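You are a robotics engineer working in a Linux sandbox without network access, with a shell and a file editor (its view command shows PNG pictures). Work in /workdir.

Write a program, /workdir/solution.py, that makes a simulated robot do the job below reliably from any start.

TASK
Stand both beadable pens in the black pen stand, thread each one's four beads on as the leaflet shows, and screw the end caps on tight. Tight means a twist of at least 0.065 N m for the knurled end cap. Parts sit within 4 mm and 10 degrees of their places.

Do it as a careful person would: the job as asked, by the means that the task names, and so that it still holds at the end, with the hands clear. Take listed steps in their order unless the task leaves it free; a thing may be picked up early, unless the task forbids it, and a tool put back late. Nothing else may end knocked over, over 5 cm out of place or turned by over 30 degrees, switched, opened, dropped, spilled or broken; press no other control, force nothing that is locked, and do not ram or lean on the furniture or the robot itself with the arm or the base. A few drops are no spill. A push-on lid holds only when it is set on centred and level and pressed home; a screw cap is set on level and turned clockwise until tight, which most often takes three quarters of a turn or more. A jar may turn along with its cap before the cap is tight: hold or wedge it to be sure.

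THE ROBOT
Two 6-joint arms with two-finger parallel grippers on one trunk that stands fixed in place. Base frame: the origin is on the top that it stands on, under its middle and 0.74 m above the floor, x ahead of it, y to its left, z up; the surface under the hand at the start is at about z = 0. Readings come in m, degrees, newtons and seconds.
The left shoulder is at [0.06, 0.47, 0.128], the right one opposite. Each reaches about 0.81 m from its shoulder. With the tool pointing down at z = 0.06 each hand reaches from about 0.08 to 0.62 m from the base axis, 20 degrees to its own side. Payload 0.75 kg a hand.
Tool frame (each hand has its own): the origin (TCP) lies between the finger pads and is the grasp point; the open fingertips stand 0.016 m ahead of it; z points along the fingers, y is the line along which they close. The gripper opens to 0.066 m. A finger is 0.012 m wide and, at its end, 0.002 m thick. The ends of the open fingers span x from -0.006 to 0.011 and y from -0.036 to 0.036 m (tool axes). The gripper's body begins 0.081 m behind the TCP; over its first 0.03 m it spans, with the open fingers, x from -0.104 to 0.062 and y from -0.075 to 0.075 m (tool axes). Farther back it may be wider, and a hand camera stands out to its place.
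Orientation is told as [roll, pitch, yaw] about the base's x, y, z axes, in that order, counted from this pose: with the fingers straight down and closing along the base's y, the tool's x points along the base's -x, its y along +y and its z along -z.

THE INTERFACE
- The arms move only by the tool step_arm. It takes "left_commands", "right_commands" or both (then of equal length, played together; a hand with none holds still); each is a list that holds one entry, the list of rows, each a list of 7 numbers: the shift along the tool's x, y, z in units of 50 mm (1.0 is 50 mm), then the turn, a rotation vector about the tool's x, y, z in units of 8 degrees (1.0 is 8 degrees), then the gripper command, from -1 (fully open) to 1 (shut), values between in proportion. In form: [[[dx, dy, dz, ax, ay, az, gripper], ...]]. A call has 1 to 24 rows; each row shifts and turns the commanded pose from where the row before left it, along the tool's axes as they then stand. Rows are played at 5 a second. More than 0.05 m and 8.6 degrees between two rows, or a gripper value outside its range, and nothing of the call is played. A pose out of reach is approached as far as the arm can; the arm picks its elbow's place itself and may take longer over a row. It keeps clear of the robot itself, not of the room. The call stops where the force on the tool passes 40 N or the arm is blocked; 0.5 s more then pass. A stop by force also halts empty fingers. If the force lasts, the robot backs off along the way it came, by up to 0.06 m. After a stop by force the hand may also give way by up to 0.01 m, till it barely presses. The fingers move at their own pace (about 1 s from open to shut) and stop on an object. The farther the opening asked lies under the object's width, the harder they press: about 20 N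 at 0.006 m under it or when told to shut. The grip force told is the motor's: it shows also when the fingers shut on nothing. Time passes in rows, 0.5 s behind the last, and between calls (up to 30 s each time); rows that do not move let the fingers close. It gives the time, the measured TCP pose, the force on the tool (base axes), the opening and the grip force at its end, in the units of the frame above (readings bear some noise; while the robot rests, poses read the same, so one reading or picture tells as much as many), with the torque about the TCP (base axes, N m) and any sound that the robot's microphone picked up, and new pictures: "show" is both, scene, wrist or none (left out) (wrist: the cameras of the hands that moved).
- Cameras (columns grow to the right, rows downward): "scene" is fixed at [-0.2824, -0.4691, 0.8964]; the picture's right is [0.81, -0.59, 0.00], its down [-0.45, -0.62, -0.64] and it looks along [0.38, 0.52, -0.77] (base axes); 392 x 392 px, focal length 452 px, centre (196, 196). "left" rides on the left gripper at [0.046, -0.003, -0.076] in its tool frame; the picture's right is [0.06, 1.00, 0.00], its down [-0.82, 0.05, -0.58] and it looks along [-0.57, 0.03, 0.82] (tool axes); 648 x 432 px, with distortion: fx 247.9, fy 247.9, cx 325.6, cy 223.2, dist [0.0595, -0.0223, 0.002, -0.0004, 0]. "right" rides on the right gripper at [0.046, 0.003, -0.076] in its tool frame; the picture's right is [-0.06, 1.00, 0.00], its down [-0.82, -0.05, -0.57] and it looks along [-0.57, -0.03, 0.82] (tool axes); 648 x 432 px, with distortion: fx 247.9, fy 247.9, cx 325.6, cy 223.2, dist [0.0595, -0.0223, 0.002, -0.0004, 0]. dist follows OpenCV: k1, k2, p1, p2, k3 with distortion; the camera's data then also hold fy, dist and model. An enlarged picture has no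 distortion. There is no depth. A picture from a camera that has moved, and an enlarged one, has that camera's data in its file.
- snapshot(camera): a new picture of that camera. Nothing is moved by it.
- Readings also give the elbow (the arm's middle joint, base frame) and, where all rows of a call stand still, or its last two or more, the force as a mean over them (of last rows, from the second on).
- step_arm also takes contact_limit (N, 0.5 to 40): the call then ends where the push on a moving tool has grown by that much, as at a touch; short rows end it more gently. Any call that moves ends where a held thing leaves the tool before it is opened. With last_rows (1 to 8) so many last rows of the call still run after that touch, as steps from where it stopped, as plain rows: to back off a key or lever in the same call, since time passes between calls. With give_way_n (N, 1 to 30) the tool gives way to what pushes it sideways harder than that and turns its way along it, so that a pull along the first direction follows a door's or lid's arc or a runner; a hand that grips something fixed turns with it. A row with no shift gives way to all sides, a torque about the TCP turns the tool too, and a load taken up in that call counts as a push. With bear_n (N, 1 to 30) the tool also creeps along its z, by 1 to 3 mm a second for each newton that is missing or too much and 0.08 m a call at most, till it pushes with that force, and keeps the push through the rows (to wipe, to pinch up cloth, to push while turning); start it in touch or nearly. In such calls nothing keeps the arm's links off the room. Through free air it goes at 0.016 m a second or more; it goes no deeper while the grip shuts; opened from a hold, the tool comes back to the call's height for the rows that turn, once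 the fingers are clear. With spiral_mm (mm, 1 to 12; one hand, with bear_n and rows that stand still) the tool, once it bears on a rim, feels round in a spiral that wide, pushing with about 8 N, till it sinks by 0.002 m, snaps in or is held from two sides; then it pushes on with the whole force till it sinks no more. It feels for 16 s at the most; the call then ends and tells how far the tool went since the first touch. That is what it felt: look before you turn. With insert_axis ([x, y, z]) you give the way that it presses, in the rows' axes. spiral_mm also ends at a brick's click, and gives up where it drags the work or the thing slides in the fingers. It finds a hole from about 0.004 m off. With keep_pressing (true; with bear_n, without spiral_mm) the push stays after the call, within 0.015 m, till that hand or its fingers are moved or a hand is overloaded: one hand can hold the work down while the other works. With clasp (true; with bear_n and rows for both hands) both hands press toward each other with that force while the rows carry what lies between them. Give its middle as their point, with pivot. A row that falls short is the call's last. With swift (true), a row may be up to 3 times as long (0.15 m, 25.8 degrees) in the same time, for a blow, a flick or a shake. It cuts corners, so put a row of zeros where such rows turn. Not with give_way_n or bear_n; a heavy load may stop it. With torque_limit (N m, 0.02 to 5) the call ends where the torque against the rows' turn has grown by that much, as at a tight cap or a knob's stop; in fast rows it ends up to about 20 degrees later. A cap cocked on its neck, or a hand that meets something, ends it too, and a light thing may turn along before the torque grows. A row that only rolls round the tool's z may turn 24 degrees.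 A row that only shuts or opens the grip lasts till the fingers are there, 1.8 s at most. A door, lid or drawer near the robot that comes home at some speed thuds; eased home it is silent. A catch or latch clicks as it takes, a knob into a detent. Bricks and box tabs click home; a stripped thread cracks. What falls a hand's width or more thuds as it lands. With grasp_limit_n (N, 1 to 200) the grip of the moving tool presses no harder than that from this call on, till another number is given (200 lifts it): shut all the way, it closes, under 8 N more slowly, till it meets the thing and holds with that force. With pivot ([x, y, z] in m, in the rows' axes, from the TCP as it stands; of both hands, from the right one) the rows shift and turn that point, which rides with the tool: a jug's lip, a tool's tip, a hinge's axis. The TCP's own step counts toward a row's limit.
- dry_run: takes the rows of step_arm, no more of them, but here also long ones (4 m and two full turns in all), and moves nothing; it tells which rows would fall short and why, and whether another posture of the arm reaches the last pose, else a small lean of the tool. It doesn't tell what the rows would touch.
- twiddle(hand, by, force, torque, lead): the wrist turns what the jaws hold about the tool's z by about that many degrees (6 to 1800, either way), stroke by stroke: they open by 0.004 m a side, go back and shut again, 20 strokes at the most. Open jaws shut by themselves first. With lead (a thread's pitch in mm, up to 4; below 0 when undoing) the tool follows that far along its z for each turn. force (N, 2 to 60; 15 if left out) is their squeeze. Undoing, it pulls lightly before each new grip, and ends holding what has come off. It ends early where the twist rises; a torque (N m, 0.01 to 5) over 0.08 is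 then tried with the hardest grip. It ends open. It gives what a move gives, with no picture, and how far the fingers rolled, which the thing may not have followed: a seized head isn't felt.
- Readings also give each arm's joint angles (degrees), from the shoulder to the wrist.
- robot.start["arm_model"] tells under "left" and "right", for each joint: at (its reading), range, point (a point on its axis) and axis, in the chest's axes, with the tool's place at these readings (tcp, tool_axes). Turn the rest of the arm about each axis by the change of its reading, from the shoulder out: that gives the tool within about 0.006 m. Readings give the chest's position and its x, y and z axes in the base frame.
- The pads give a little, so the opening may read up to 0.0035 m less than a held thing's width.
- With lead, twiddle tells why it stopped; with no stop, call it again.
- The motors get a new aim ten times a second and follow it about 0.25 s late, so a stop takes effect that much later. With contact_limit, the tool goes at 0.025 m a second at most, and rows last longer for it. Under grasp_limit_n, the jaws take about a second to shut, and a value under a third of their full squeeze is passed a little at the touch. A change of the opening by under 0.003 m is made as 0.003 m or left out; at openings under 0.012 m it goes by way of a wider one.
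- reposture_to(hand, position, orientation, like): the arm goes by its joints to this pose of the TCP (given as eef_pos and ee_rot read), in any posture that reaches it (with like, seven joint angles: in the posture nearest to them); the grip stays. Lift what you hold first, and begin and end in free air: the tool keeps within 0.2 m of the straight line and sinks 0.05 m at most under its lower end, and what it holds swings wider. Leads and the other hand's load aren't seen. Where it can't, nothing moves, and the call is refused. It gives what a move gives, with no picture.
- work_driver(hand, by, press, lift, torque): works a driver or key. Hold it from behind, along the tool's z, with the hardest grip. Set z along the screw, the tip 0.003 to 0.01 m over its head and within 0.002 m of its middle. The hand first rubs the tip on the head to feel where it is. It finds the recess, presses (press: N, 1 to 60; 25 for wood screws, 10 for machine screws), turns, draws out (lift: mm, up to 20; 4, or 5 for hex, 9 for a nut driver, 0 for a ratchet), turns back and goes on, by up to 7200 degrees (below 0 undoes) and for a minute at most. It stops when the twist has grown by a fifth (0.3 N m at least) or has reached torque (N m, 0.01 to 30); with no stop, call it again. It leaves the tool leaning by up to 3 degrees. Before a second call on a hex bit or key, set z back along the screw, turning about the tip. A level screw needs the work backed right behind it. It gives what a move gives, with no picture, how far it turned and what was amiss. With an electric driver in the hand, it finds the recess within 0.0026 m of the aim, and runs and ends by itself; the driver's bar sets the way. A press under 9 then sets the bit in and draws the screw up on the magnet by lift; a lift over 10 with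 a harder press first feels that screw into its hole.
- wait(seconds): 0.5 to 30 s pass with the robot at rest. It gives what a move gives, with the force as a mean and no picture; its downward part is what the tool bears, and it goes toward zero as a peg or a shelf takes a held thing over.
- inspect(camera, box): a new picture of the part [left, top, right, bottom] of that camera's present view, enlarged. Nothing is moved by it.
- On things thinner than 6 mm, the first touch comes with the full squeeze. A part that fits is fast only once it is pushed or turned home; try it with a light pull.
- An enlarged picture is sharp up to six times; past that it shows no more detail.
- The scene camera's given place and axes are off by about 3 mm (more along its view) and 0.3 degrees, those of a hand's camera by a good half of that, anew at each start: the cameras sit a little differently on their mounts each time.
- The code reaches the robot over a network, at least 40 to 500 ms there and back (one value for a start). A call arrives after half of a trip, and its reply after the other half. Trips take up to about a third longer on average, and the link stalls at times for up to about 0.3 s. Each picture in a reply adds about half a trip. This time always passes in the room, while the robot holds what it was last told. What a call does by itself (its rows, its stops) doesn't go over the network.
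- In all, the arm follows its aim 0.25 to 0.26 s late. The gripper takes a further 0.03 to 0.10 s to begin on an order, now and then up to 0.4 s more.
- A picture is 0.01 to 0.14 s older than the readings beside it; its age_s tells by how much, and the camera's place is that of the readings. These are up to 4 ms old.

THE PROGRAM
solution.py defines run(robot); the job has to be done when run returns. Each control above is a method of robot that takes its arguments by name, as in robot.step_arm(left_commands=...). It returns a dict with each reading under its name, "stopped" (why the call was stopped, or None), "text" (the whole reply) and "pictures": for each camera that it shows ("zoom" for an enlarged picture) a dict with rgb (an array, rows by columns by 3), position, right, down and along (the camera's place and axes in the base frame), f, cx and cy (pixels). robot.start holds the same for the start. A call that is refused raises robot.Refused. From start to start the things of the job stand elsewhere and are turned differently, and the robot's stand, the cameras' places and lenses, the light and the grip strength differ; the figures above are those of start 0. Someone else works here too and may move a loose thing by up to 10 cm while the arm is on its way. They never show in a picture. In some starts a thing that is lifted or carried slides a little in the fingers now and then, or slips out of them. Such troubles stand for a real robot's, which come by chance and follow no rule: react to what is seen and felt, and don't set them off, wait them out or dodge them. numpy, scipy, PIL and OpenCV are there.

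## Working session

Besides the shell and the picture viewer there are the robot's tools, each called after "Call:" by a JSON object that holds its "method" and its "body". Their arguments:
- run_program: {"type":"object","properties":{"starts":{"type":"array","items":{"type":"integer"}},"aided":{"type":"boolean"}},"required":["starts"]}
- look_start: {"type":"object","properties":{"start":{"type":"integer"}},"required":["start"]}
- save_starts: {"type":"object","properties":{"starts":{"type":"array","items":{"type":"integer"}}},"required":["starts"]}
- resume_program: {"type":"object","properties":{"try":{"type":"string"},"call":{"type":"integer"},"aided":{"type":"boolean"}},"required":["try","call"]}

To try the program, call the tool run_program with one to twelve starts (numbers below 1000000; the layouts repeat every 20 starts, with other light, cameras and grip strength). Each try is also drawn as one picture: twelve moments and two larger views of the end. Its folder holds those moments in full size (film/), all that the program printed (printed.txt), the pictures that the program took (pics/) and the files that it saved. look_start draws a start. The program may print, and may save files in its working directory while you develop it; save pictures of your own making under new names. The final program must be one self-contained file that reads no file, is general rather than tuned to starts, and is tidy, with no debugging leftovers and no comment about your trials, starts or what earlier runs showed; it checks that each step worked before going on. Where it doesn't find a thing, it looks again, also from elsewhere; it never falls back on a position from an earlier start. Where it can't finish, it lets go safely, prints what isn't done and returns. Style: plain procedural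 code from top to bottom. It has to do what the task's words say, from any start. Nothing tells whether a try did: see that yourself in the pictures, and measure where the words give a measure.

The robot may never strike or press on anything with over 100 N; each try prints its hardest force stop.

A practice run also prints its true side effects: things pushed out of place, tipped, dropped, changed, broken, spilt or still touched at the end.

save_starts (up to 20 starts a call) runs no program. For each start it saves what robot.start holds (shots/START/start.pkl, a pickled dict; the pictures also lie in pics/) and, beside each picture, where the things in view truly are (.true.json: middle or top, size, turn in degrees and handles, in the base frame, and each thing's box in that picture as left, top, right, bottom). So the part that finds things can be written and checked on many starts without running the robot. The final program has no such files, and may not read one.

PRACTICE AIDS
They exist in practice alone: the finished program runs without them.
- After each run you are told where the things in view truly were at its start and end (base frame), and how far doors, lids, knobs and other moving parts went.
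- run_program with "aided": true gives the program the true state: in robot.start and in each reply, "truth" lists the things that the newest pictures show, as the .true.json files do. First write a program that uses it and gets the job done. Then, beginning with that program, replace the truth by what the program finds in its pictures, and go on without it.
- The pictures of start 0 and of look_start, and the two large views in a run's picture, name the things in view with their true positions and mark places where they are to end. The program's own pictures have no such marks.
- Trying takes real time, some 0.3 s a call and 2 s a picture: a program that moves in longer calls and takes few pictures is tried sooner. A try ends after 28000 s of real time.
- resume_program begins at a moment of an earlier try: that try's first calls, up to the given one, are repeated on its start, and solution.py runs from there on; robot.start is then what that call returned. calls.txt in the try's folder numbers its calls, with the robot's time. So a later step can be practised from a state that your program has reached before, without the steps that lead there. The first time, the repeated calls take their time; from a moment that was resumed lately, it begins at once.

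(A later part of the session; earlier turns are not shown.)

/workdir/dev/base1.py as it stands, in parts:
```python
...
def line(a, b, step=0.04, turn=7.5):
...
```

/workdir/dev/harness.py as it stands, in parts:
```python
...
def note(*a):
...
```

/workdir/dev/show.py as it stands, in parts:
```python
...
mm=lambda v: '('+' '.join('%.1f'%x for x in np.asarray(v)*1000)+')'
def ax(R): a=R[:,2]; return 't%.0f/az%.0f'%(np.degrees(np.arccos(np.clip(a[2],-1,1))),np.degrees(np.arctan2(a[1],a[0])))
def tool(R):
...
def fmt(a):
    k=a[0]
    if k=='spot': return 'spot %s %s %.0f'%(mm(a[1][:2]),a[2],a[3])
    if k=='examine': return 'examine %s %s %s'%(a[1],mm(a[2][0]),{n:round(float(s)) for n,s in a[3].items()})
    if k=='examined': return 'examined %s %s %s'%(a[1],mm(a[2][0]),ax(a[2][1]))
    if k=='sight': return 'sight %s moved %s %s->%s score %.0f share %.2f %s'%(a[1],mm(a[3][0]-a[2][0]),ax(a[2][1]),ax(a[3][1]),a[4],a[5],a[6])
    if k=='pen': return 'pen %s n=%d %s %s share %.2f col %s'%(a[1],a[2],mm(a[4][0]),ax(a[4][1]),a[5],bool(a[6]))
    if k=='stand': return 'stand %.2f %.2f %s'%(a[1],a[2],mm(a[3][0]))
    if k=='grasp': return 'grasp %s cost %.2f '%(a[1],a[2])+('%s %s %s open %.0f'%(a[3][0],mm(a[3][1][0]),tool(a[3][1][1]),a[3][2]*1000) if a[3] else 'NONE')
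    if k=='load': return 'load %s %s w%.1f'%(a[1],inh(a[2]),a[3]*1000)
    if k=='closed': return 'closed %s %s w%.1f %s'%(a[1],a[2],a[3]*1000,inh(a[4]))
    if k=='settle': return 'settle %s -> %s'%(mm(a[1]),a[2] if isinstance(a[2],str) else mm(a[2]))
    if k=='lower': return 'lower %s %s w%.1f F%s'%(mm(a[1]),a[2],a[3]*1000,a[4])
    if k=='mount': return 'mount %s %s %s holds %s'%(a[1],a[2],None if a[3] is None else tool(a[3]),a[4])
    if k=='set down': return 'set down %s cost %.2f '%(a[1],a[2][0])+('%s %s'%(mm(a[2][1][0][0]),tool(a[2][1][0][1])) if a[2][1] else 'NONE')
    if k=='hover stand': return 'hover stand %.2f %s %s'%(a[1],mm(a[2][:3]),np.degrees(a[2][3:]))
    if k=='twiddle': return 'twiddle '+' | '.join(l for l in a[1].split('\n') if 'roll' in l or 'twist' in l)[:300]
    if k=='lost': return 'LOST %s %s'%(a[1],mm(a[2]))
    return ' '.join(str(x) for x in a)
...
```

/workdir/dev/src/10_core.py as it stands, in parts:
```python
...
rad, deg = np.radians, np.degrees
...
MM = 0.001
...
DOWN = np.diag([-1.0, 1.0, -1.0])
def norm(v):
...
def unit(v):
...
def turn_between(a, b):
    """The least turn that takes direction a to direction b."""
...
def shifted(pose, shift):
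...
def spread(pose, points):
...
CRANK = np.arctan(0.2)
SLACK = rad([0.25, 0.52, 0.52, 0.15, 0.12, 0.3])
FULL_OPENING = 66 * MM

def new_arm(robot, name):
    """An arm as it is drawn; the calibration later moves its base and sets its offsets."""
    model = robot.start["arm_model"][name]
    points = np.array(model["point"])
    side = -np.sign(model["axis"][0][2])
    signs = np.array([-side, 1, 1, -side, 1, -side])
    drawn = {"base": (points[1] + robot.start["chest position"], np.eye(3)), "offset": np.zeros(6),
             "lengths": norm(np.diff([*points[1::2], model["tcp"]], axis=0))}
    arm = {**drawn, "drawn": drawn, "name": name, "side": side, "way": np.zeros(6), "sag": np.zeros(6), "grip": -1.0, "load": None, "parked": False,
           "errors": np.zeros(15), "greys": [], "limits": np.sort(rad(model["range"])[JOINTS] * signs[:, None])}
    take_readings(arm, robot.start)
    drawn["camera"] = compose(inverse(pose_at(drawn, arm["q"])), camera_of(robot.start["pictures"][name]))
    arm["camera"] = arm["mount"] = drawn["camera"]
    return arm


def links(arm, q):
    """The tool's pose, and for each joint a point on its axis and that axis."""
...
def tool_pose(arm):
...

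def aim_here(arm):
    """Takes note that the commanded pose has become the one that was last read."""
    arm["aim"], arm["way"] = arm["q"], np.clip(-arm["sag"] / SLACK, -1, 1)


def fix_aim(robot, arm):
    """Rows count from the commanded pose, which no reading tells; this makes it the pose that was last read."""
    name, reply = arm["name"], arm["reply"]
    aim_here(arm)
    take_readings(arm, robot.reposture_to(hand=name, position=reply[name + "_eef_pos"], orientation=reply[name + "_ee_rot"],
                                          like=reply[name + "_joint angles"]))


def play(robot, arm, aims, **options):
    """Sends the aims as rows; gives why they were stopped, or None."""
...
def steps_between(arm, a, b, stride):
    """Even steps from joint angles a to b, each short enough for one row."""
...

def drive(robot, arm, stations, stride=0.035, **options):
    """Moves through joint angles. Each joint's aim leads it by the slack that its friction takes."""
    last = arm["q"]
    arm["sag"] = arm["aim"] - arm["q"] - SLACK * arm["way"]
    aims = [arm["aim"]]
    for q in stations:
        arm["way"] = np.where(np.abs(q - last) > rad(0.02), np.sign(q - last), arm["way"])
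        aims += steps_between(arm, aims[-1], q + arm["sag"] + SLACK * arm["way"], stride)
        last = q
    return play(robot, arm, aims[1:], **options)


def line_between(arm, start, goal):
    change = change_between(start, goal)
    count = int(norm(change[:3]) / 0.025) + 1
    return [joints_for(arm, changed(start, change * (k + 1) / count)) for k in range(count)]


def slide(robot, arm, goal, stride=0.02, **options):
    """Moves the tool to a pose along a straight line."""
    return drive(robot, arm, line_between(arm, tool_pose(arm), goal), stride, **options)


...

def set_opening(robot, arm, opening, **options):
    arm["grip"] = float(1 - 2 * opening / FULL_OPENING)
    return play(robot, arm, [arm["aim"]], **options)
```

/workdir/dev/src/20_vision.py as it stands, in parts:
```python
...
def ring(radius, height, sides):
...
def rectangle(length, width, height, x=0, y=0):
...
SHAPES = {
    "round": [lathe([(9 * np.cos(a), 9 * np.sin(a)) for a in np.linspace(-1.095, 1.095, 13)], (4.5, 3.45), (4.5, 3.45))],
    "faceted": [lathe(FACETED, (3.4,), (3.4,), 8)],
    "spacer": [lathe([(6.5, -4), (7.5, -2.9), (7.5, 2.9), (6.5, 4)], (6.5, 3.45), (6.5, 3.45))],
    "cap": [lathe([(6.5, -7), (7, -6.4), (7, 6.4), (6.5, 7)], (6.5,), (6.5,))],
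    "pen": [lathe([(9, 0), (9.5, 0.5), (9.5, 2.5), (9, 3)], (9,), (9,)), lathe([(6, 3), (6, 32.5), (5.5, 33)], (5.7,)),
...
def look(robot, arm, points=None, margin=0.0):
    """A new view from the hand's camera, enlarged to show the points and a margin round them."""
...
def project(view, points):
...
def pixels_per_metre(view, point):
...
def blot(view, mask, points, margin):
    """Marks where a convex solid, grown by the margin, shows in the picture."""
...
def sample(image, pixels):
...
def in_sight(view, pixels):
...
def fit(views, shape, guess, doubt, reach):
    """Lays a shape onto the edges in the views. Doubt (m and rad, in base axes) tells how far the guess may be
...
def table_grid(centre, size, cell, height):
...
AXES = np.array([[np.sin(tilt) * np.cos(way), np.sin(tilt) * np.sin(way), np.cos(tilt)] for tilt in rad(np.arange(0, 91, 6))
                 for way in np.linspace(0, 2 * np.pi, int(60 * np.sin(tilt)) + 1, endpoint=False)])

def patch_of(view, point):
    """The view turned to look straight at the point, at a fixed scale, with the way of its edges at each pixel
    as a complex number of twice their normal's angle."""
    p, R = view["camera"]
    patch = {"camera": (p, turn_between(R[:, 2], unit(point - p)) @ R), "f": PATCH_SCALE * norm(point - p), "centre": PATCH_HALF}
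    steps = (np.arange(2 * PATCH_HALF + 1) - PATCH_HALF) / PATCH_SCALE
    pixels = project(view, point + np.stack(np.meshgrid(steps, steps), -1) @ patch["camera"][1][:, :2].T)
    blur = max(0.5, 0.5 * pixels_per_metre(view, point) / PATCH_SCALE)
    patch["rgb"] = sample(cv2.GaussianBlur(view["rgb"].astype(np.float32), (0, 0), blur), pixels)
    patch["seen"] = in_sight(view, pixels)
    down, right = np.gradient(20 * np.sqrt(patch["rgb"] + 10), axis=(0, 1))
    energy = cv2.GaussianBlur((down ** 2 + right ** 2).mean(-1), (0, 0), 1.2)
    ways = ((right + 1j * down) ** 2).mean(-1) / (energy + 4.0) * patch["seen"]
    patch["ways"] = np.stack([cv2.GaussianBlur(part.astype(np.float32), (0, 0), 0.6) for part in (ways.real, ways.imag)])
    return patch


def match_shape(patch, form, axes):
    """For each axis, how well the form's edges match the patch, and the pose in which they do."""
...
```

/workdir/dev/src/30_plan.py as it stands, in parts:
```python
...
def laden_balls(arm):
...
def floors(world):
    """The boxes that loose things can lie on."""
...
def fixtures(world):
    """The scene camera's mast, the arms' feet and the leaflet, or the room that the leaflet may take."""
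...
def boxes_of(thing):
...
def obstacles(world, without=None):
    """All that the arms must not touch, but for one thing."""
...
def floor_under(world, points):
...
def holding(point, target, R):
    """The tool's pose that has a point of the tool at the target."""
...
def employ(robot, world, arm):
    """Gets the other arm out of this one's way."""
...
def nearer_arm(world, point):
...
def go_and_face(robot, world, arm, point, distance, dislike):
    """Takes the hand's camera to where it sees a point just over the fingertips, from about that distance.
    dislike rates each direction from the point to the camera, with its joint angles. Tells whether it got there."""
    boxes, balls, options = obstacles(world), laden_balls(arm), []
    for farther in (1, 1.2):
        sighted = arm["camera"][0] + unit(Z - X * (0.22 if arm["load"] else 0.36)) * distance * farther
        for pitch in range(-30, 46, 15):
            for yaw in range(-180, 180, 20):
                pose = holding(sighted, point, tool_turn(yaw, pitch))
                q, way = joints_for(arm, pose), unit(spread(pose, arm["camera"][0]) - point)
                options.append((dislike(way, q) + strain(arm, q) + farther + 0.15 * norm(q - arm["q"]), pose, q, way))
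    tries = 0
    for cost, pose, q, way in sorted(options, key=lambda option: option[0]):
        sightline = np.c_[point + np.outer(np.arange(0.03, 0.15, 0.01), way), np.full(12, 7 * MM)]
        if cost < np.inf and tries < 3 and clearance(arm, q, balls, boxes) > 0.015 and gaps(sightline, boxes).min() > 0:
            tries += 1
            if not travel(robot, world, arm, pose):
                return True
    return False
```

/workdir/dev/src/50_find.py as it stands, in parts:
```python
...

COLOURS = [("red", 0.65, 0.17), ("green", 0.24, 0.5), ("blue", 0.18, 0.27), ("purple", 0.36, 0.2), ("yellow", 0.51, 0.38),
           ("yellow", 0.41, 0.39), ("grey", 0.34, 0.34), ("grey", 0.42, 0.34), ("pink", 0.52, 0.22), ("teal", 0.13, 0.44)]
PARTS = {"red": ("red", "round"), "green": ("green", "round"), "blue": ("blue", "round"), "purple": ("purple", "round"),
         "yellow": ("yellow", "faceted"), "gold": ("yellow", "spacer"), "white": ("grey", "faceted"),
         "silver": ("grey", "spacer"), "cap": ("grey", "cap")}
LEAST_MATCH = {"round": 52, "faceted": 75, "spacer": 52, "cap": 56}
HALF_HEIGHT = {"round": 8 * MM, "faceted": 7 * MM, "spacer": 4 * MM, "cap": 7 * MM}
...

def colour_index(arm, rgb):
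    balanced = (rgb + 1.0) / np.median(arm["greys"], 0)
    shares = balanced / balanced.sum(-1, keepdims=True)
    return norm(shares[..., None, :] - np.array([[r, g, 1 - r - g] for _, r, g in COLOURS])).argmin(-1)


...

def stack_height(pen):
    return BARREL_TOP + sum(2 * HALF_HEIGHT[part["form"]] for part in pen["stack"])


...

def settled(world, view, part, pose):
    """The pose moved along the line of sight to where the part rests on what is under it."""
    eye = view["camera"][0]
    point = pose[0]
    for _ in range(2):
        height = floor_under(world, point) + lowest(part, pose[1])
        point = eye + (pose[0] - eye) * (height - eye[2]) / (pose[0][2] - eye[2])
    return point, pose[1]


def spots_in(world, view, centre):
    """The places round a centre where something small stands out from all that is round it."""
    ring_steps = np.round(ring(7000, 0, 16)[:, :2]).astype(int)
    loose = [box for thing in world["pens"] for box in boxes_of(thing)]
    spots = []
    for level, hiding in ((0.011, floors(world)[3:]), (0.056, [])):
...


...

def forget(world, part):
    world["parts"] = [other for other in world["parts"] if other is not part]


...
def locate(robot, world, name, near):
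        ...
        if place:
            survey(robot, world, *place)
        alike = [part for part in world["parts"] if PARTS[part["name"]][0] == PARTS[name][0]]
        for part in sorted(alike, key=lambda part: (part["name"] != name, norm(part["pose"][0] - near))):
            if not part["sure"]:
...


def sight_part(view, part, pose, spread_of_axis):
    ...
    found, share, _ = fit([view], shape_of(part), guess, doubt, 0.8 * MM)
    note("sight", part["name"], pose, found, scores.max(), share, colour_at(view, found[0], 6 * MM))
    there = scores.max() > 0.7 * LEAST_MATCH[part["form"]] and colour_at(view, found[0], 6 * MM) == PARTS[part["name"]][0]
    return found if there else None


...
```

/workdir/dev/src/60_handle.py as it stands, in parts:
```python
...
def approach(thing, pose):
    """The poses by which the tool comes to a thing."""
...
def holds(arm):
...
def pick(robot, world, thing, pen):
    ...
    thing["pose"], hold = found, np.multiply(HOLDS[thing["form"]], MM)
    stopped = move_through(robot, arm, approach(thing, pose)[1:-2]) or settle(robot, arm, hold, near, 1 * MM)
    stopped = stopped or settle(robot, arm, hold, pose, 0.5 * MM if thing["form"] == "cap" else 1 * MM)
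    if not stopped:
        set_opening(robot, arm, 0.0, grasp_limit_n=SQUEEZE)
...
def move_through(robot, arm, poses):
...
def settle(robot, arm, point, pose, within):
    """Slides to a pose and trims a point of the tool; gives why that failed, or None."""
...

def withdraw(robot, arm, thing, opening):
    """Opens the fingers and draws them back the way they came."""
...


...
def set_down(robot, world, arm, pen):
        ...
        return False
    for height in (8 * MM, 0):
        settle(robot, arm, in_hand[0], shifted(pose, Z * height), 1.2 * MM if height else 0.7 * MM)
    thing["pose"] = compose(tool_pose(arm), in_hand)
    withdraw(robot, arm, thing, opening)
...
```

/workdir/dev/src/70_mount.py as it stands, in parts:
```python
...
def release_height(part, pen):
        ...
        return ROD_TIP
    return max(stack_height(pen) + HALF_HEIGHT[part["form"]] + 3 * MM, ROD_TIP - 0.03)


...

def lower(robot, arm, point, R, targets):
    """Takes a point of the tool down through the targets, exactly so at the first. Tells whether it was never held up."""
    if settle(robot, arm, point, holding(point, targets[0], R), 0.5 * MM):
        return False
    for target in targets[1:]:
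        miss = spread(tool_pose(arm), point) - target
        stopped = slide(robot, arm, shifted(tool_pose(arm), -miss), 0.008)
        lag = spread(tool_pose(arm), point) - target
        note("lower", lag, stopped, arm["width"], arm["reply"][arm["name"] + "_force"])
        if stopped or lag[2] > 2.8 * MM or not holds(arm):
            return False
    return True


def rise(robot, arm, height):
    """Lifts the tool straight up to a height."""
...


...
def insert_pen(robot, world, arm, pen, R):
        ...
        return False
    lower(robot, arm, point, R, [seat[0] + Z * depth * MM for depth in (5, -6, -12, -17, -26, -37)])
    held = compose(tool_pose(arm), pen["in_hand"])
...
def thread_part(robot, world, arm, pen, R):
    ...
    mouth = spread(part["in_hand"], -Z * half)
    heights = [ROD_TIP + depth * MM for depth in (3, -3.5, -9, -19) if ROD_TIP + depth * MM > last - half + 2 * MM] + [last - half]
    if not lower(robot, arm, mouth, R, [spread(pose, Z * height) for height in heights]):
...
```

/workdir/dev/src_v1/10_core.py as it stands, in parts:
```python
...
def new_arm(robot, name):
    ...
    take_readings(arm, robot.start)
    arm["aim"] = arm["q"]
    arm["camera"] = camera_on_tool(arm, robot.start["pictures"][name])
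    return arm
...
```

```bash
cd /workdir/dev; python3 - <<'EOF'
import re
def sub(path, old, new, count=1):
    s=open(path).read(); assert old in s, (path, old[:60]); open(path,'w').write(s.replace(old,new,count))
def between(path, start, end, new):
    s=open(path).read(); a=s.index(start); b=s.index(end,a) if end else len(s); open(path,'w').write(s[:a]+new+s[b:])
c='src/10_core.py'
sub(c,'SLACK = rad([0.25, 0.52, 0.52, 0.15, 0.12, 0.3])\n','SAG = rad([0, 2.15, 2.15, 5.8, 2.7, 0])  # per metre of the hand\'s lever about the joint\nFRICTION = rad([0.25, 0.1, 0.1, 0.04, 0.02, 0.3])\n')
sub(c,'"way": np.zeros(6), "sag": np.zeros(6), "grip": -1.0, "load": None, "parked": False,\n           "errors"','"lead": np.zeros((2, 6)), "grip": -1.0, "load": None, "parked": False,\n           "errors"')
between(c,'def aim_here','def fix_aim','')
sub(c,'    aim_here(arm)\n    take_readings','    arm["aim"] = arm["q"]\n    take_readings')
sub(c,'            aim_here(arm)\n','            arm["aim"] = arm["q"]\n')
between(c,'def drive','def line_between','''def aim_for(arm, q, way):
    """The aim that brings the joints, each turning its way, to rest at q: it leads by what gravity and friction take."""
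    (_, R), pivots, axes = links(arm, q)
    sag = SAG * np.cross(axes, pivots[5] + 0.1 * R[:, 2] - pivots)[:, 2]
    return q + sag + arm["lead"][0] + way * (FRICTION + 0.55 * np.abs(sag) + arm["lead"][1])


def drive(robot, arm, stations, stride=0.035):
    """Moves through joint angles and learns from what the joints fell short; gives why it was stopped, or None."""
    aims = [arm["aim"]]
    for before, q in zip([arm["q"], *stations], stations):
        way = np.sign(q - before) * (np.abs(q - before) > rad(0.05))
        aims += steps_between(arm, aims[-1], aim_for(arm, q, way), stride)
    stopped = play(robot, arm, aims[1:])
    if not stopped and push_on(arm) < 4:
        short = np.clip(q - arm["q"], -rad(0.5), rad(0.5)) * np.abs(way)
        arm["lead"] = np.clip(arm["lead"] + 0.14 * np.array([short, short * way]), -rad(0.6), rad(0.6))
    return stopped


def push_on(arm):
    """The upward force on the tool."""
    return arm["reply"][arm["name"] + "_force"][2]


''')
between(c,'def slide','def set_opening','''def slide(robot, arm, goal, stride=0.02):
    """Moves the tool to a pose along a straight line."""
    return drive(robot, arm, line_between(arm, tool_pose(arm), goal), stride)


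def trim(robot, arm, point, target, within, within_height, tries=7):
    """Brings a point of the tool onto a target near by. Each joint that turns adds its own error, so only the wrist
    turns and, for the height, the shoulder or the elbow. Gives what is left when it is there or held up."""
    for attempt in range(tries + 1):
        (p, R), pivots, axes = links(arm, arm["q"])
        error = target - (p + R @ point)
        level = abs(error[2]) < within_height
        note("trim", error, push_on(arm))
        if attempt == tries or (level and norm(error[:2]) < within) or (attempt and push_on(arm) > 5.5):
            return error
        sweeps, options = np.cross(axes, p + R @ point - pivots), []
        for used in [[1, 3, 4], [2, 3, 4]] + [[3, 4]] * level:
            turns = np.zeros(6)
            turns[used] = np.linalg.lstsq(sweeps[used].T, error, rcond=None)[0]
            options.append((norm(turns @ axes) + 5 * norm((turns @ sweeps - error)[:2]) + 0.01 * len(used), turns))
        turns = min(options, key=lambda option: option[0])[1]
        if drive(robot, arm, [arm["q"] + turns / max(1, np.abs(turns).max() / rad(4))], 0.008):
            return target - spread(tool_pose(arm), point)


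''')
f='src/50_find.py'
between(f,'COLOURS = ','LEAST_MATCH','''COLOURS = [("red", 0.65, 0.17), ("green", 0.24, 0.5), ("blue", 0.18, 0.27), ("purple", 0.36, 0.2), ("yellow", 0.51, 0.38),
           ("yellow", 0.41, 0.39), ("white", 0.34, 0.34), ("white", 0.42, 0.34), ("pink", 0.52, 0.22), ("teal", 0.13, 0.44)]
FORMS = {"red": "round", "green": "round", "blue": "round", "purple": "round", "yellow": "faceted", "white": "faceted",
         "gold": "spacer", "silver": "spacer", "cap": "cap"}
''')
between(f,'def colour_index','def stack_height','''def colour_shares(arm, rgb):
    balanced = (rgb + 1.0) / np.median(arm["greys"], 0)
    return balanced / balanced.sum(-1, keepdims=True)


def colour_index(arm, rgb):
    return norm(colour_shares(arm, rgb)[..., None, :] - np.array([[r, g, 1 - r - g] for _, r, g in COLOURS])).argmin(-1)


def middle_tone(view, pixels):
    """The median colour at these pixels, without those that glare."""
    rgb = sample(view["rgb"], pixels).reshape(-1, 3)
    true_to_life = rgb.max(1) < 245
    return np.median(rgb[true_to_life] if true_to_life.mean() > 0.1 else rgb, 0)


def colour_at(view, point, radius):
    """The name of the colour that shows round a point."""
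    steps = np.linspace(-0.75, 0.75, 15) * radius * pixels_per_metre(view, point)
    return COLOURS[colour_index(view["arm"], middle_tone(view, project(view, point) + np.stack(np.meshgrid(steps, steps), -1)))][0]


def on_near_end(view, pose, form, radii):
    """The pixels of circles on the end of a part that faces the camera."""
    height = np.sign((view["camera"][0] - pose[0]) @ pose[1][:, 2]) * HALF_HEIGHT[form] / MM
    return project(view, spread(pose, np.array([ring(radius, height, 16) for radius in radii])))


def name_of(view, form, pose):
    """The name of the part of this form that shows at a pose. A spacer's colour is truest round its hole."""
    if form == "spacer":
        shares = colour_shares(view["arm"], middle_tone(view, on_near_end(view, pose, form, (2.8, 3.1, 4.2, 5.2))))
        note("metal", shares)
        return "gold" if shares[2] < 0.19 else "silver"
    colour = colour_at(view, pose[0], 6 * MM)
    return "cap" if form == "cap" and colour == "white" else colour


''')
between(f,'def spots_in','def forget','''def roundness(image, seen):
    """How much a picture of the table, in cells of 1 mm, looks like the outline of a part round each cell."""
    ways, steps = edge_ways(image, 16) * seen, np.arange(-10, 11)
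    offsets, support = steps + 1j * steps[:, None], []
    for quarter in range(4):
        radial = np.exp(2j * np.angle(offsets))
        arcs = radial * (np.abs(np.abs(offsets) - 7.5) < 2.5) * np.maximum((radial * 1j ** quarter).real, 0) ** 2
        arcs /= np.abs(arcs).sum()
        support.append(cv2.filter2D(ways.real, -1, arcs.real) + cv2.filter2D(ways.imag, -1, arcs.imag))
    return cv2.GaussianBlur(np.sort(support, 0)[:2].mean(0) * seen, (0, 0), 1)


def spots_in(world, view, centre):
    """The places round a centre, on the table or on top of the stand and the blocks, where a part may lie."""
    image, spots = cv2.GaussianBlur(view["rgb"].astype(np.float32), (0, 0), 0.7), []
    pens = [box for pen in world["pens"] for box in boxes_of(pen)]
    for level, hiding in ((0.011, floors(world)[3:]), (0.056, [])):
        covered = {**view, "hidden": view["hidden"].copy()}
        for middle, R, half, rounding in hiding + fixtures(world) + pens:
            corners = spread((middle, R), np.vstack([rectangle(2000, 2000, z) for z in (-1000, 1000)]) * half)
            if ((corners - view["camera"][0]) @ view["camera"][1][:, 2]).max() > 0.05:
                blot(view, covered["hidden"], corners, 0.8 * rounding)
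        grid = table_grid(centre, (0.44, 0.44), MM, level)
        pixels = project(view, grid)
        scores = roundness(sample(image, pixels), in_sight(covered, pixels))
        peaks = (scores == cv2.dilate(scores, np.ones((15, 15)))) & (scores > 0.12)
        spots += [(score, spot) for score, spot in zip(scores[peaks], grid[peaks]) if abs(floor_under(world, spot) - level) < 0.02]
    return [spot for _, spot in sorted(spots, key=lambda spot: -spot[0])]


def weigh(view, point):
    """For each form that has the colour at a point: how well it matches with each axis, and the poses of those.
    Parts mostly lie on an end, and caps also on their side."""
    patch, colour, weighed = patch_of(view, point), colour_at(view, point, 6 * MM), {}
    forms = {"white": ["faceted", "spacer", "cap"], "yellow": ["faceted", "spacer"]}.get(colour, ["round"])
    for form in forms if patch["seen"].mean() > 0.6 and colour in FORMS else []:
        scores, poses = match_shape(patch, form, AXES)
        weighed[form] = scores + 8 * (AXES[:, 2] > 0.999) + 8 * (AXES[:, 2] < 0.01) * (form == "cap") - LEAST_MATCH[form], poses
    return weighed


def survey(robot, world, centre, lean):
    """Looks at the table round a centre, from the side that lean points to, and notes the parts that are new."""
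    arm = employ(robot, world, nearer_arm(world, centre))
    if not go_and_face(robot, world, arm, centre, 0.32, lambda way, q: 4 * norm(way - unit(Z + lean))):
        return
    for spot in spots_in(world, look(robot, arm, centre, 0.16), centre)[:12]:
        if all(norm(part["pose"][0] - spot) > 13 * MM for part in world["parts"]):
            view = look(robot, arm, spot, 0.02)
            found = [(scores.max(), form, poses[scores.argmax()]) for form, (scores, poses) in weigh(view, spot).items()]
            score, form, pose = max(found, key=lambda option: option[0], default=(-99, None, None))
            note("spot", spot, form and name_of(view, form, pose), score)
            if score > -8:
                part = {"name": name_of(view, form, pose), "form": form, "sure": False}
                world["parts"].append({**part, "pose": settled(world, view, part, pose)})


def examine(robot, world, part):
    """Looks at a part from near by, from as many sides as it takes to be sure of its name and its axis."""
    arm = employ(robot, world, nearer_arm(world, part["pose"][0]))
    totals, ways, misses = {}, [], 0

    def dislike(way, q):
        return 4 * (1 - abs(way @ part["pose"][1][:, 2])) + sum(3 * max(1 - norm(way - other) / 0.6, 0) for other in ways)

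    while len(ways) < 5 and misses < 2 and go_and_face(robot, world, arm, part["pose"][0], 0.16, dislike):
        view = look(robot, arm, part["pose"][0], 0.02)
        ways.append(unit(view["camera"][0] - part["pose"][0]))
        weighed = weigh(view, part["pose"][0])
        note("examine", part["name"], part["pose"], {n: s.max() for n, (s, p) in weighed.items()})
        if all(scores.max() < 0 for scores, _ in weighed.values()):
            misses += 1
            continue
        totals = {form: totals.get(form, 0) + scores for form, (scores, _) in weighed.items()}
        form = max(totals, key=lambda form: totals[form].max())
        best = totals[form].argmax()
        point, R = fit([view], SHAPES[form], weighed[form][1][best], [2 * MM] * 3 + [0.03] * 3, 0.8 * MM)[0]
        part.update(name=name_of(view, form, (point, R)), form=form, pose=(point, R if best else turn_between(R[:, 2], Z) @ R))
        facing = ways[-1] @ R[:, 2]
        rivals = [totals[other] for other in totals if other != form] + [totals[form][np.abs(AXES @ AXES[best]) < np.cos(rad(30))]]
        if totals[form][best] - max(rival.max() for rival in rivals) > 10 and (abs(facing) > 0.55 or form in ("round", "faceted")):
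            middle, round_it = np.median(sample(view["rgb"], on_near_end(view, (point, R), form, (1.2, 4.6))), (1, 2))
            if form == "cap" and (middle < 0.55 * round_it) == (facing > 0):
                part["pose"] = point, part["pose"][1] @ DOWN
            part["sure"] = True
            note("examined", part["name"], part["pose"], middle / round_it)
            return
    forget(world, part)


''')
sub(f,'''        alike = [part for part in world["parts"] if PARTS[part["name"]][0] == PARTS[name][0]]
''','''        alike = [part for part in world["parts"] if (part["form"] == "round") == (FORMS[name] == "round")]
        alike = [part for part in alike if part["name"] == name or part["form"] != "round"]
''')
sub(f,'''    note("sight", part["name"], pose, found, scores.max(), share, colour_at(view, found[0], 6 * MM))
    there = scores.max() > 0.7 * LEAST_MATCH[part["form"]] and colour_at(view, found[0], 6 * MM) == PARTS[part["name"]][0]
''','''    note("sight", part["name"], pose, found, scores.max(), share, name_of(view, part["form"], found))
    there = scores.max() > 0.7 * LEAST_MATCH[part["form"]] and name_of(view, part["form"], found) == part["name"]
''')
v='src/20_vision.py'
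sub(v,'''def patch_of(view, point):
    """The view turned to look straight at the point, at a fixed scale, with the way of its edges at each pixel
    as a complex number of twice their normal's angle."""''','''def edge_ways(image, grain):
    """The way of the edges at each pixel, as a complex number of twice their normal's angle; short where they are weak."""
    down, right = np.gradient(20 * np.sqrt(image + 10), axis=(0, 1))
    energy = cv2.GaussianBlur((down ** 2 + right ** 2).mean(-1), (0, 0), 1.2)
    return ((right + 1j * down) ** 2).mean(-1) / (energy + grain)


def patch_of(view, point):
    """The view turned to look straight at the point, at a fixed scale, with the ways of its edges."""''')
between(v,'''    down, right = np.gradient(20 * np.sqrt(patch["rgb"]''','''    patch["ways"]''','''    ways = edge_ways(patch["rgb"], 4) * patch["seen"]
''')
p='src/30_plan.py'
sub(p,'''    boxes, balls, options = obstacles(world), laden_balls(arm), []
    for farther''','''    if not arm["load"] and arm["grip"] > -1:
        set_opening(robot, arm, FULL_OPENING)
    boxes, balls, options = obstacles(world), laden_balls(arm), []
    for farther''')
h='src/60_handle.py'
sub(h,'''    stopped = move_through(robot, arm, approach(thing, pose)[1:-2]) or settle(robot, arm, hold, near, 1 * MM)
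    stopped = stopped or settle(robot, arm, hold, pose, 0.5 * MM if thing["form"] == "cap" else 1 * MM)
''','''    stopped = move_through(robot, arm, approach(thing, pose)[1:-1])
    if not stopped:
        trim(robot, arm, hold, spread(near, hold), 2 * MM, 3 * MM)
        error = trim(robot, arm, hold, spread(pose, hold), 0.7 * MM if thing["form"] == "cap" else 1.2 * MM, 1.2 * MM)
        stopped = norm(error) > 3.5 * MM
''')
between(h,'def settle','def withdraw','')
sub(h,'''    for height in (8 * MM, 0):
        settle(robot, arm, in_hand[0], shifted(pose, Z * height), 1.2 * MM if height else 0.7 * MM)
''','''    slide(robot, arm, shifted(pose, Z * 0.01))
    trim(robot, arm, in_hand[0], spread(pose, in_hand[0]), 3 * MM, 1.2 * MM)
''')
m='src/70_mount.py'
between(m,'def lower','def rise','''def lower(robot, arm, point, R, targets):
    """Takes a point of the tool exactly over the first target, and then down through the others, for as long as
    nothing holds it up. Tells whether it got to the last."""
    if slide(robot, arm, holding(point, targets[0] + Z * 4 * MM, R)):
        return False
    for number, target in enumerate(targets):
        error = trim(robot, arm, point, target, 2.5 * MM if number else 0.7 * MM, 1.6 * MM)
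        note("lower", error, None, arm["width"], arm["reply"][arm["name"] + "_force"])
        if norm(error) > 3.2 * MM or not holds(arm):
            return False
    return True


''')
sub(m,'ROD_TIP - 0.03)','ROD_TIP - 0.014)')
sub(m,'for depth in (3, -3.5, -9, -19) if','for depth in (3.5, -3.5, -11) if')
sub(m,'for depth in (5, -6, -12, -17, -26, -37)])','for depth in (4, -7, -13, -19)]) and \\\n        slide(robot, arm, holding(point, seat[0] - Z * 0.033, R), 0.008)')
s=open('show.py').read()
s=s.replace("    if k=='lost'","    if k=='trim': return '   trim %s F%.1f'%(mm(a[1]),a[2])\n    if k=='lost'").replace("return 'examined %s %s %s'%(a[1],mm(a[2][0]),ax(a[2][1]))","return 'examined %s %s %s hole %.2f'%(a[1],mm(a[2][0]),ax(a[2][1]),a[3])")
open('show.py','w').write(s)
EOF
cat > build.sh <<'EOF'
cd /workdir/dev; cat src/*.py $1 harness.py > ../solution.py; python3 lint.py ../solution.py
EOF
cat > lint.py <<'EOF'
import ast,sys,builtins,symtable
src=open(sys.argv[1]).read(); top=symtable.symtable(src,'s','exec'); g={s.get_name() for s in top.get_symbols() if s.is_assigned() or s.is_imported() or s.is_namespace()}|set(dir(builtins))
used=set()
def walk(t):
    for s in t.get_symbols():
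        if s.is_global() and s.is_referenced():
            used.add(s.get_name())
            if s.get_name() not in g: print('undefined',s.get_name(),'in',t.get_name())
    for c in t.get_children(): walk(c)
walk(top)
print('unused',sorted(n for n in g-used-set(dir(builtins)) if n!='run'), 'lines',src.count('\n'))
EOF
sh build.sh
```

```text
unused [] lines 1628
```

Call:
{"method": "run_program", "body": {"starts": [1,2,3,4], "aided": true}}

```text
start 1: the program crashed; ended at 107 s after 78 calls; force stops 0; side effects: none; picture: runs/021_start1/film.png
truly, at the start (base frame, m): black pen stand middle [0.248, -0.017, 0.024], turned 94.0 degrees; pink beadable pen middle [0.258, 0.185, 0.078], turned -90.0 degrees; purple round bead middle [0.156, -0.298, 0.008], turned 25.0 degrees; gold spacer bead middle [0.101, 0.202, 0.004], turned -1.0 degrees; red round bead middle [0.23, 0.237, 0.014], turned -86.0 degrees; teal beadable pen middle [0.258, -0.195, 0.078], turned -90.0 degrees; blue round bead middle [0.185, 0.254, 0.014], turned -121.0 degrees; yellow faceted bead middle [0.141, 0.261, 0.013], turned 75.0 degrees; silver spacer bead middle [0.299, -0.123, 0.004], turned 13.0 degrees; green round bead middle [0.264, -0.257, 0.014], turned 162.0 degrees; knurled end cap middle [0.159, 0.171, 0.013], turned 10.0 degrees; beaded pens leaflet middle [0.461, -0.016, 0.133], turned -94.0 degrees; bead board middle [0.2, 0.185, 0.025], turned -90.0 degrees; bead board middle [0.2, -0.195, 0.025], turned -90.0 degrees; pink t-shirt middle [0.462, -0.461, 0.026], its own corners (two of the hem, then the upper outer ends) [[0.48, -0.468, 0.001], [0.446, -0.41, 0.001], [0.424, -0.374, 0.005], [0.529, -0.534, 0.001]], the middle of its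 top edge [0.461, -0.346, 0.001], 24% lying open
truly, at the end (base frame, m): black pen stand middle [0.248, -0.017, 0.024], turned 94.0 degrees; pink beadable pen middle [0.258, 0.185, 0.078], turned -90.0 degrees; purple round bead middle [0.156, -0.298, 0.008], turned 25.0 degrees; gold spacer bead middle [0.101, 0.202, 0.004], turned -1.0 degrees; red round bead middle [0.23, 0.237, 0.014], turned -86.0 degrees; teal beadable pen middle [0.258, -0.195, 0.078], turned -90.0 degrees; blue round bead middle [0.185, 0.254, 0.014], turned -121.0 degrees; yellow faceted bead middle [0.141, 0.261, 0.013], turned 75.0 degrees; silver spacer bead middle [0.299, -0.123, 0.004], turned 13.0 degrees; green round bead middle [0.264, -0.257, 0.014], turned 162.0 degrees; knurled end cap middle [0.159, 0.171, 0.013], turned 10.0 degrees; bead board middle [0.2, 0.185, 0.025], turned -90.0 degrees; beaded pens leaflet middle [0.461, -0.016, 0.133], turned -94.0 degrees; pink t-shirt middle [0.462, -0.461, 0.026], its own corners (two of the hem, then the upper outer ends) [[0.48, -0.468, 0.001], [0.446, -0.41, 0.001], [0.424, -0.374, 0.005], [0.529, -0.534, 0.001]], the middle of its top edge [0.461, -0.346, 0.001], 24% lying open; bead board middle [0.2, -0.195, 0.025], turned -90.0 degrees
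Traceback (most recent call last):
  File "solution.py", line 1625, in run
    try: _run(_Logged(robot))
         ~~~~^^^^^^^^^^^^^^^^
  File "solution.py", line 1589, in run
    undone = do_job(robot, world)
  File "solution.py", line 1575, in do_job
    if not mount(robot, world, name, pens[colour]):
           ~~~~~^^^^^^^^^^^^^^^^^^^^^^^^^^^^^^^^^^
  File "solution.py", line 1536, in mount
    arm = pick(robot, world, thing, pen)
  File "solution.py", line 1260, in pick
    error = trim(robot, arm, hold, spread(pose, hold), 0.7 * MM if thing["form"] == "cap" else 1.2 * MM, 1.2 * MM)
  File "solution.py", line 226, in trim
    for used in [[1, 3, 4], [2, 3, 4]] + [[3, 4]] * level:
                                         ~~~~~~~~~^~~~~~~
TypeError: can't multiply sequence by non-int of type 'numpy.bool'

start 2: the program crashed; ended at 125 s after 84 calls; force stops 0; side effects: none; picture: runs/021_start2/film.png
truly, at the start (base frame, m): black pen stand middle [0.218, -0.021, 0.024], turned -91.0 degrees; pink beadable pen middle [0.258, 0.185, 0.078], turned -90.0 degrees; purple round bead middle [0.14, -0.143, 0.014], turned -90.0 degrees; gold spacer bead middle [0.183, 0.273, 0.004], turned 146.0 degrees; white faceted bead middle [0.244, -0.125, 0.013], turned -125.0 degrees; red round bead middle [0.257, 0.235, 0.014], turned -162.0 degrees; teal beadable pen middle [0.258, -0.195, 0.078], turned -90.0 degrees; blue round bead middle [0.253, 0.096, 0.008], turned -111.0 degrees; yellow faceted bead middle [0.323, 0.184, 0.007], turned 114.0 degrees; silver spacer bead middle [0.25, -0.253, 0.01], turned 79.0 degrees; green round bead middle [0.182, -0.205, 0.014], turned -115.0 degrees; knurled end cap middle [0.226, 0.175, 0.013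], turned 100.0 degrees; knurled end cap middle [0.195, -0.264, 0.013], turned 22.0 degrees; beaded pens leaflet middle [0.466, 0.079, 0.133], turned -94.0 degrees; bead board middle [0.2, 0.185, 0.025], turned -90.0 degrees; bead board middle [0.2, -0.195, 0.025], turned -90.0 degrees
truly, at the end (base frame, m): black pen stand middle [0.218, -0.021, 0.024], turned -91.0 degrees; pink beadable pen middle [0.258, 0.185, 0.078], turned -90.0 degrees; purple round bead middle [0.14, -0.143, 0.014], turned -90.0 degrees; gold spacer bead middle [0.183, 0.273, 0.004], turned 146.0 degrees; white faceted bead middle [0.244, -0.125, 0.013], turned -125.0 degrees; red round bead middle [0.257, 0.235, 0.014], turned -162.0 degrees; teal beadable pen middle [0.258, -0.195, 0.078], turned -90.0 degrees; blue round bead middle [0.253, 0.096, 0.008], turned -111.0 degrees; yellow faceted bead middle [0.323, 0.184, 0.007], turned 114.0 degrees; silver spacer bead middle [0.25, -0.253, 0.01], turned 79.0 degrees; green round bead middle [0.182, -0.205, 0.014], turned -115.0 degrees; knurled end cap middle [0.226, 0.175, 0.013], turned 100.0 degrees; knurled end cap middle [0.195, -0.264, 0.013], turned 22.0 degrees; bead board middle [0.2, 0.185, 0.025], turned -90.0 degrees; beaded pens leaflet middle [0.466, 0.079, 0.133], turned -94.0 degrees; pink t-shirt middle [0.462, -0.461, 0.026], its own corners (two of the hem, then the upper outer ends) [[0.48, -0.468, 0.001], [0.446, -0.41, 0.001], [0.424, -0.374, 0.005], [0.529, -0.534, 0.001]], the middle of its top edge [0.462, -0.346, 0.001], 24% lying open
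Traceback (most recent call last):
  File "solution.py", line 1625, in run
    try: _run(_Logged(robot))
         ~~~~^^^^^^^^^^^^^^^^
  File "solution.py", line 1589, in run
    undone = do_job(robot, world)
  File "solution.py", line 1575, in do_job
    if not mount(robot, world, name, pens[colour]):
           ~~~~~^^^^^^^^^^^^^^^^^^^^^^^^^^^^^^^^^^
  File "solution.py", line 1536, in mount
    arm = pick(robot, world, thing, pen)
  File "solution.py", line 1260, in pick
    error = trim(robot, arm, hold, spread(pose, hold), 0.7 * MM if thing["form"] == "cap" else 1.2 * MM, 1.2 * MM)
  File "solution.py", line 226, in trim
    for used in [[1, 3, 4], [2, 3, 4]] + [[3, 4]] * level:
                                         ~~~~~~~~~^~~~~~~
TypeError: can't multiply sequence by non-int of type 'numpy.bool'

start 3: the program crashed; ended at 167 s after 88 calls; force stops 0; side effects: none; picture: runs/021_start3/film.png
truly, at the start (base frame, m): black pen stand middle [0.157, -0.042, 0.024], turned -101.0 degrees; pink beadable pen middle [0.208, 0.135, 0.078], turned -90.0 degrees; purple round bead middle [0.15, -0.222, 0.014], turned 45.0 degrees; white faceted bead middle [0.142, -0.317, 0.013], turned 165.0 degrees; teal beadable pen middle [0.208, -0.245, 0.078], turned -90.0 degrees; blue round bead middle [0.104, 0.102, 0.014], turned 31.0 degrees; yellow faceted bead middle [0.227, 0.078, 0.013], turned 121.0 degrees; silver spacer bead middle [0.234, -0.178, 0.01], turned -80.0 degrees; green round bead middle [0.035, -0.191, 0.008], turned -115.0 degrees; knurled end cap middle [0.176, 0.081, 0.013], turned 149.0 degrees; knurled end cap middle [0.137, -0.263, 0.013], turned 96.0 degrees; pink t-shirt middle [0.413, -0.511, 0.026], its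 own corners (two of the hem, then the upper outer ends) [[0.43, -0.518, 0.001], [0.396, -0.46, 0.001], [0.374, -0.424, 0.006], [0.479, -0.584, 0.001]], the middle of its top edge [0.412, -0.396, 0.005], 24% lying open; beaded pens leaflet middle [0.397, -0.183, 0.133], turned -98.0 degrees; folded teal t-shirt middle [0.346, 0.828, 0.031], turned -89.0 degrees; folded purple t-shirt middle [0.353, 0.829, 0.01], turned -91.0 degrees; bead board middle [0.15, -0.245, 0.025], turned -90.0 degrees
truly, at the end (base frame, m): black pen stand middle [0.157, -0.042, 0.024], turned -101.0 degrees; pink beadable pen middle [0.208, 0.135, 0.078], turned -90.0 degrees; purple round bead middle [0.15, -0.222, 0.014], turned 45.0 degrees; gold spacer bead middle [0.172, 0.206, 0.01], turned 94.0 degrees; white faceted bead middle [0.142, -0.317, 0.013], turned 165.0 degrees; red round bead middle [0.213, 0.179, 0.014], turned 123.0 degrees; teal beadable pen middle [0.208, -0.245, 0.078], turned -90.0 degrees; blue round bead middle [0.104, 0.102, 0.014], turned 31.0 degrees; yellow faceted bead middle [0.227, 0.078, 0.013], turned 121.0 degrees; silver spacer bead middle [0.234, -0.178, 0.01], turned -80.0 degrees; green round bead middle [0.035, -0.191, 0.008], turned -115.0 degrees; knurled end cap middle [0.176, 0.081, 0.013], turned 149.0 degrees; knurled end cap middle [0.137, -0.263, 0.013], turned 96.0 degrees; bead board middle [0.15, 0.135, 0.025], turned -90.0 degrees; pink t-shirt middle [0.413, -0.511, 0.026], its own corners (two of the hem, then the upper outer ends) [[0.43, -0.518, 0.001], [0.396, -0.46, 0.001], [0.374, -0.424, 0.006], [0.479, -0.584, 0.001]], the middle of its top edge [0.412, -0.396, 0.005], 24% lying open; beaded pens leaflet middle [0.397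, -0.183, 0.133], turned -98.0 degrees
Traceback (most recent call last):
  File "solution.py", line 1625, in run
    try: _run(_Logged(robot))
         ~~~~^^^^^^^^^^^^^^^^
  File "solution.py", line 1589, in run
    undone = do_job(robot, world)
  File "solution.py", line 1575, in do_job
    if not mount(robot, world, name, pens[colour]):
           ~~~~~^^^^^^^^^^^^^^^^^^^^^^^^^^^^^^^^^^
  File "solution.py", line 1536, in mount
    arm = pick(robot, world, thing, pen)
  File "solution.py", line 1260, in pick
    error = trim(robot, arm, hold, spread(pose, hold), 0.7 * MM if thing["form"] == "cap" else 1.2 * MM, 1.2 * MM)
  File "solution.py", line 226, in trim
    for used in [[1, 3, 4], [2, 3, 4]] + [[3, 4]] * level:
                                         ~~~~~~~~~^~~~~~~
TypeError: can't multiply sequence by non-int of type 'numpy.bool'

start 4: the program crashed; ended at 136 s after 86 calls; force stops 0; side effects: none; picture: runs/021_start4/film.png
truly, at the start (base frame, m): black pen stand middle [0.265, -0.04, 0.024], turned -84.0 degrees; pink beadable pen middle [0.308, 0.135, 0.078], turned -90.0 degrees; purple round bead middle [0.276, -0.216, 0.014], turned 7.0 degrees; gold spacer bead middle [0.344, 0.221, 0.004], turned -157.0 degrees; white faceted bead middle [0.299, -0.305, 0.013], turned -113.0 degrees; red round bead middle [0.292, 0.066, 0.014], turned -163.0 degrees; teal beadable pen middle [0.308, -0.245, 0.078], turned -90.0 degrees; blue round bead middle [0.244, 0.093, 0.014], turned 112.0 degrees; yellow faceted bead middle [0.163, 0.16, 0.013], turned 61.0 degrees; silver spacer bead middle [0.311, -0.198, 0.01], turned -104.0 degrees; green round bead middle [0.255, -0.286, 0.014], turned -68.0 degrees; knurled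 end cap middle [0.342, 0.043, 0.007], turned -139.0 degrees; knurled end cap middle [0.144, -0.221, 0.007], turned -82.0 degrees; beaded pens leaflet middle [0.505, -0.024, 0.133], turned -83.0 degrees; bead board middle [0.25, 0.135, 0.025], turned -90.0 degrees; bead board middle [0.25, -0.245, 0.025], turned -90.0 degrees
truly, at the end (base frame, m): black pen stand middle [0.265, -0.04, 0.024], turned -84.0 degrees; pink beadable pen middle [0.308, 0.135, 0.078], turned -90.0 degrees; purple round bead middle [0.276, -0.216, 0.014], turned 7.0 degrees; gold spacer bead middle [0.344, 0.221, 0.004], turned -157.0 degrees; white faceted bead middle [0.299, -0.305, 0.013], turned -113.0 degrees; red round bead middle [0.292, 0.066, 0.014], turned -163.0 degrees; teal beadable pen middle [0.308, -0.245, 0.078], turned -90.0 degrees; blue round bead middle [0.244, 0.093, 0.014], turned 112.0 degrees; yellow faceted bead middle [0.163, 0.16, 0.013], turned 61.0 degrees; silver spacer bead middle [0.311, -0.198, 0.01], turned -104.0 degrees; green round bead middle [0.255, -0.286, 0.014], turned -68.0 degrees; knurled end cap middle [0.342, 0.043, 0.007], turned -139.0 degrees; knurled end cap middle [0.144, -0.221, 0.007], turned -82.0 degrees; bead board middle [0.25, 0.135, 0.025], turned -90.0 degrees; beaded pens leaflet middle [0.505, -0.024, 0.133], turned -83.0 degrees; pink t-shirt middle [0.512, -0.511, 0.026], its own corners (two of the hem, then the upper outer ends) [[0.53, -0.518, 0.001], [0.496, -0.46, 0.001], [0.474, -0.424, 0.005], [0.579, -0.584, 0.001]], the middle of its top edge [0.511, -0.396, 0.001], 24% lying open
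Traceback (most recent call last):
  File "solution.py", line 1625, in run
    try: _run(_Logged(robot))
         ~~~~^^^^^^^^^^^^^^^^
  File "solution.py", line 1589, in run
    undone = do_job(robot, world)
  File "solution.py", line 1575, in do_job
    if not mount(robot, world, name, pens[colour]):
           ~~~~~^^^^^^^^^^^^^^^^^^^^^^^^^^^^^^^^^^
  File "solution.py", line 1536, in mount
    arm = pick(robot, world, thing, pen)
  File "solution.py", line 1260, in pick
    error = trim(robot, arm, hold, spread(pose, hold), 0.7 * MM if thing["form"] == "cap" else 1.2 * MM, 1.2 * MM)
  File "solution.py", line 226, in trim
    for used in [[1, 3, 4], [2, 3, 4]] + [[3, 4]] * level:
                                         ~~~~~~~~~^~~~~~~
TypeError: can't multiply sequence by non-int of type 'numpy.bool'
```

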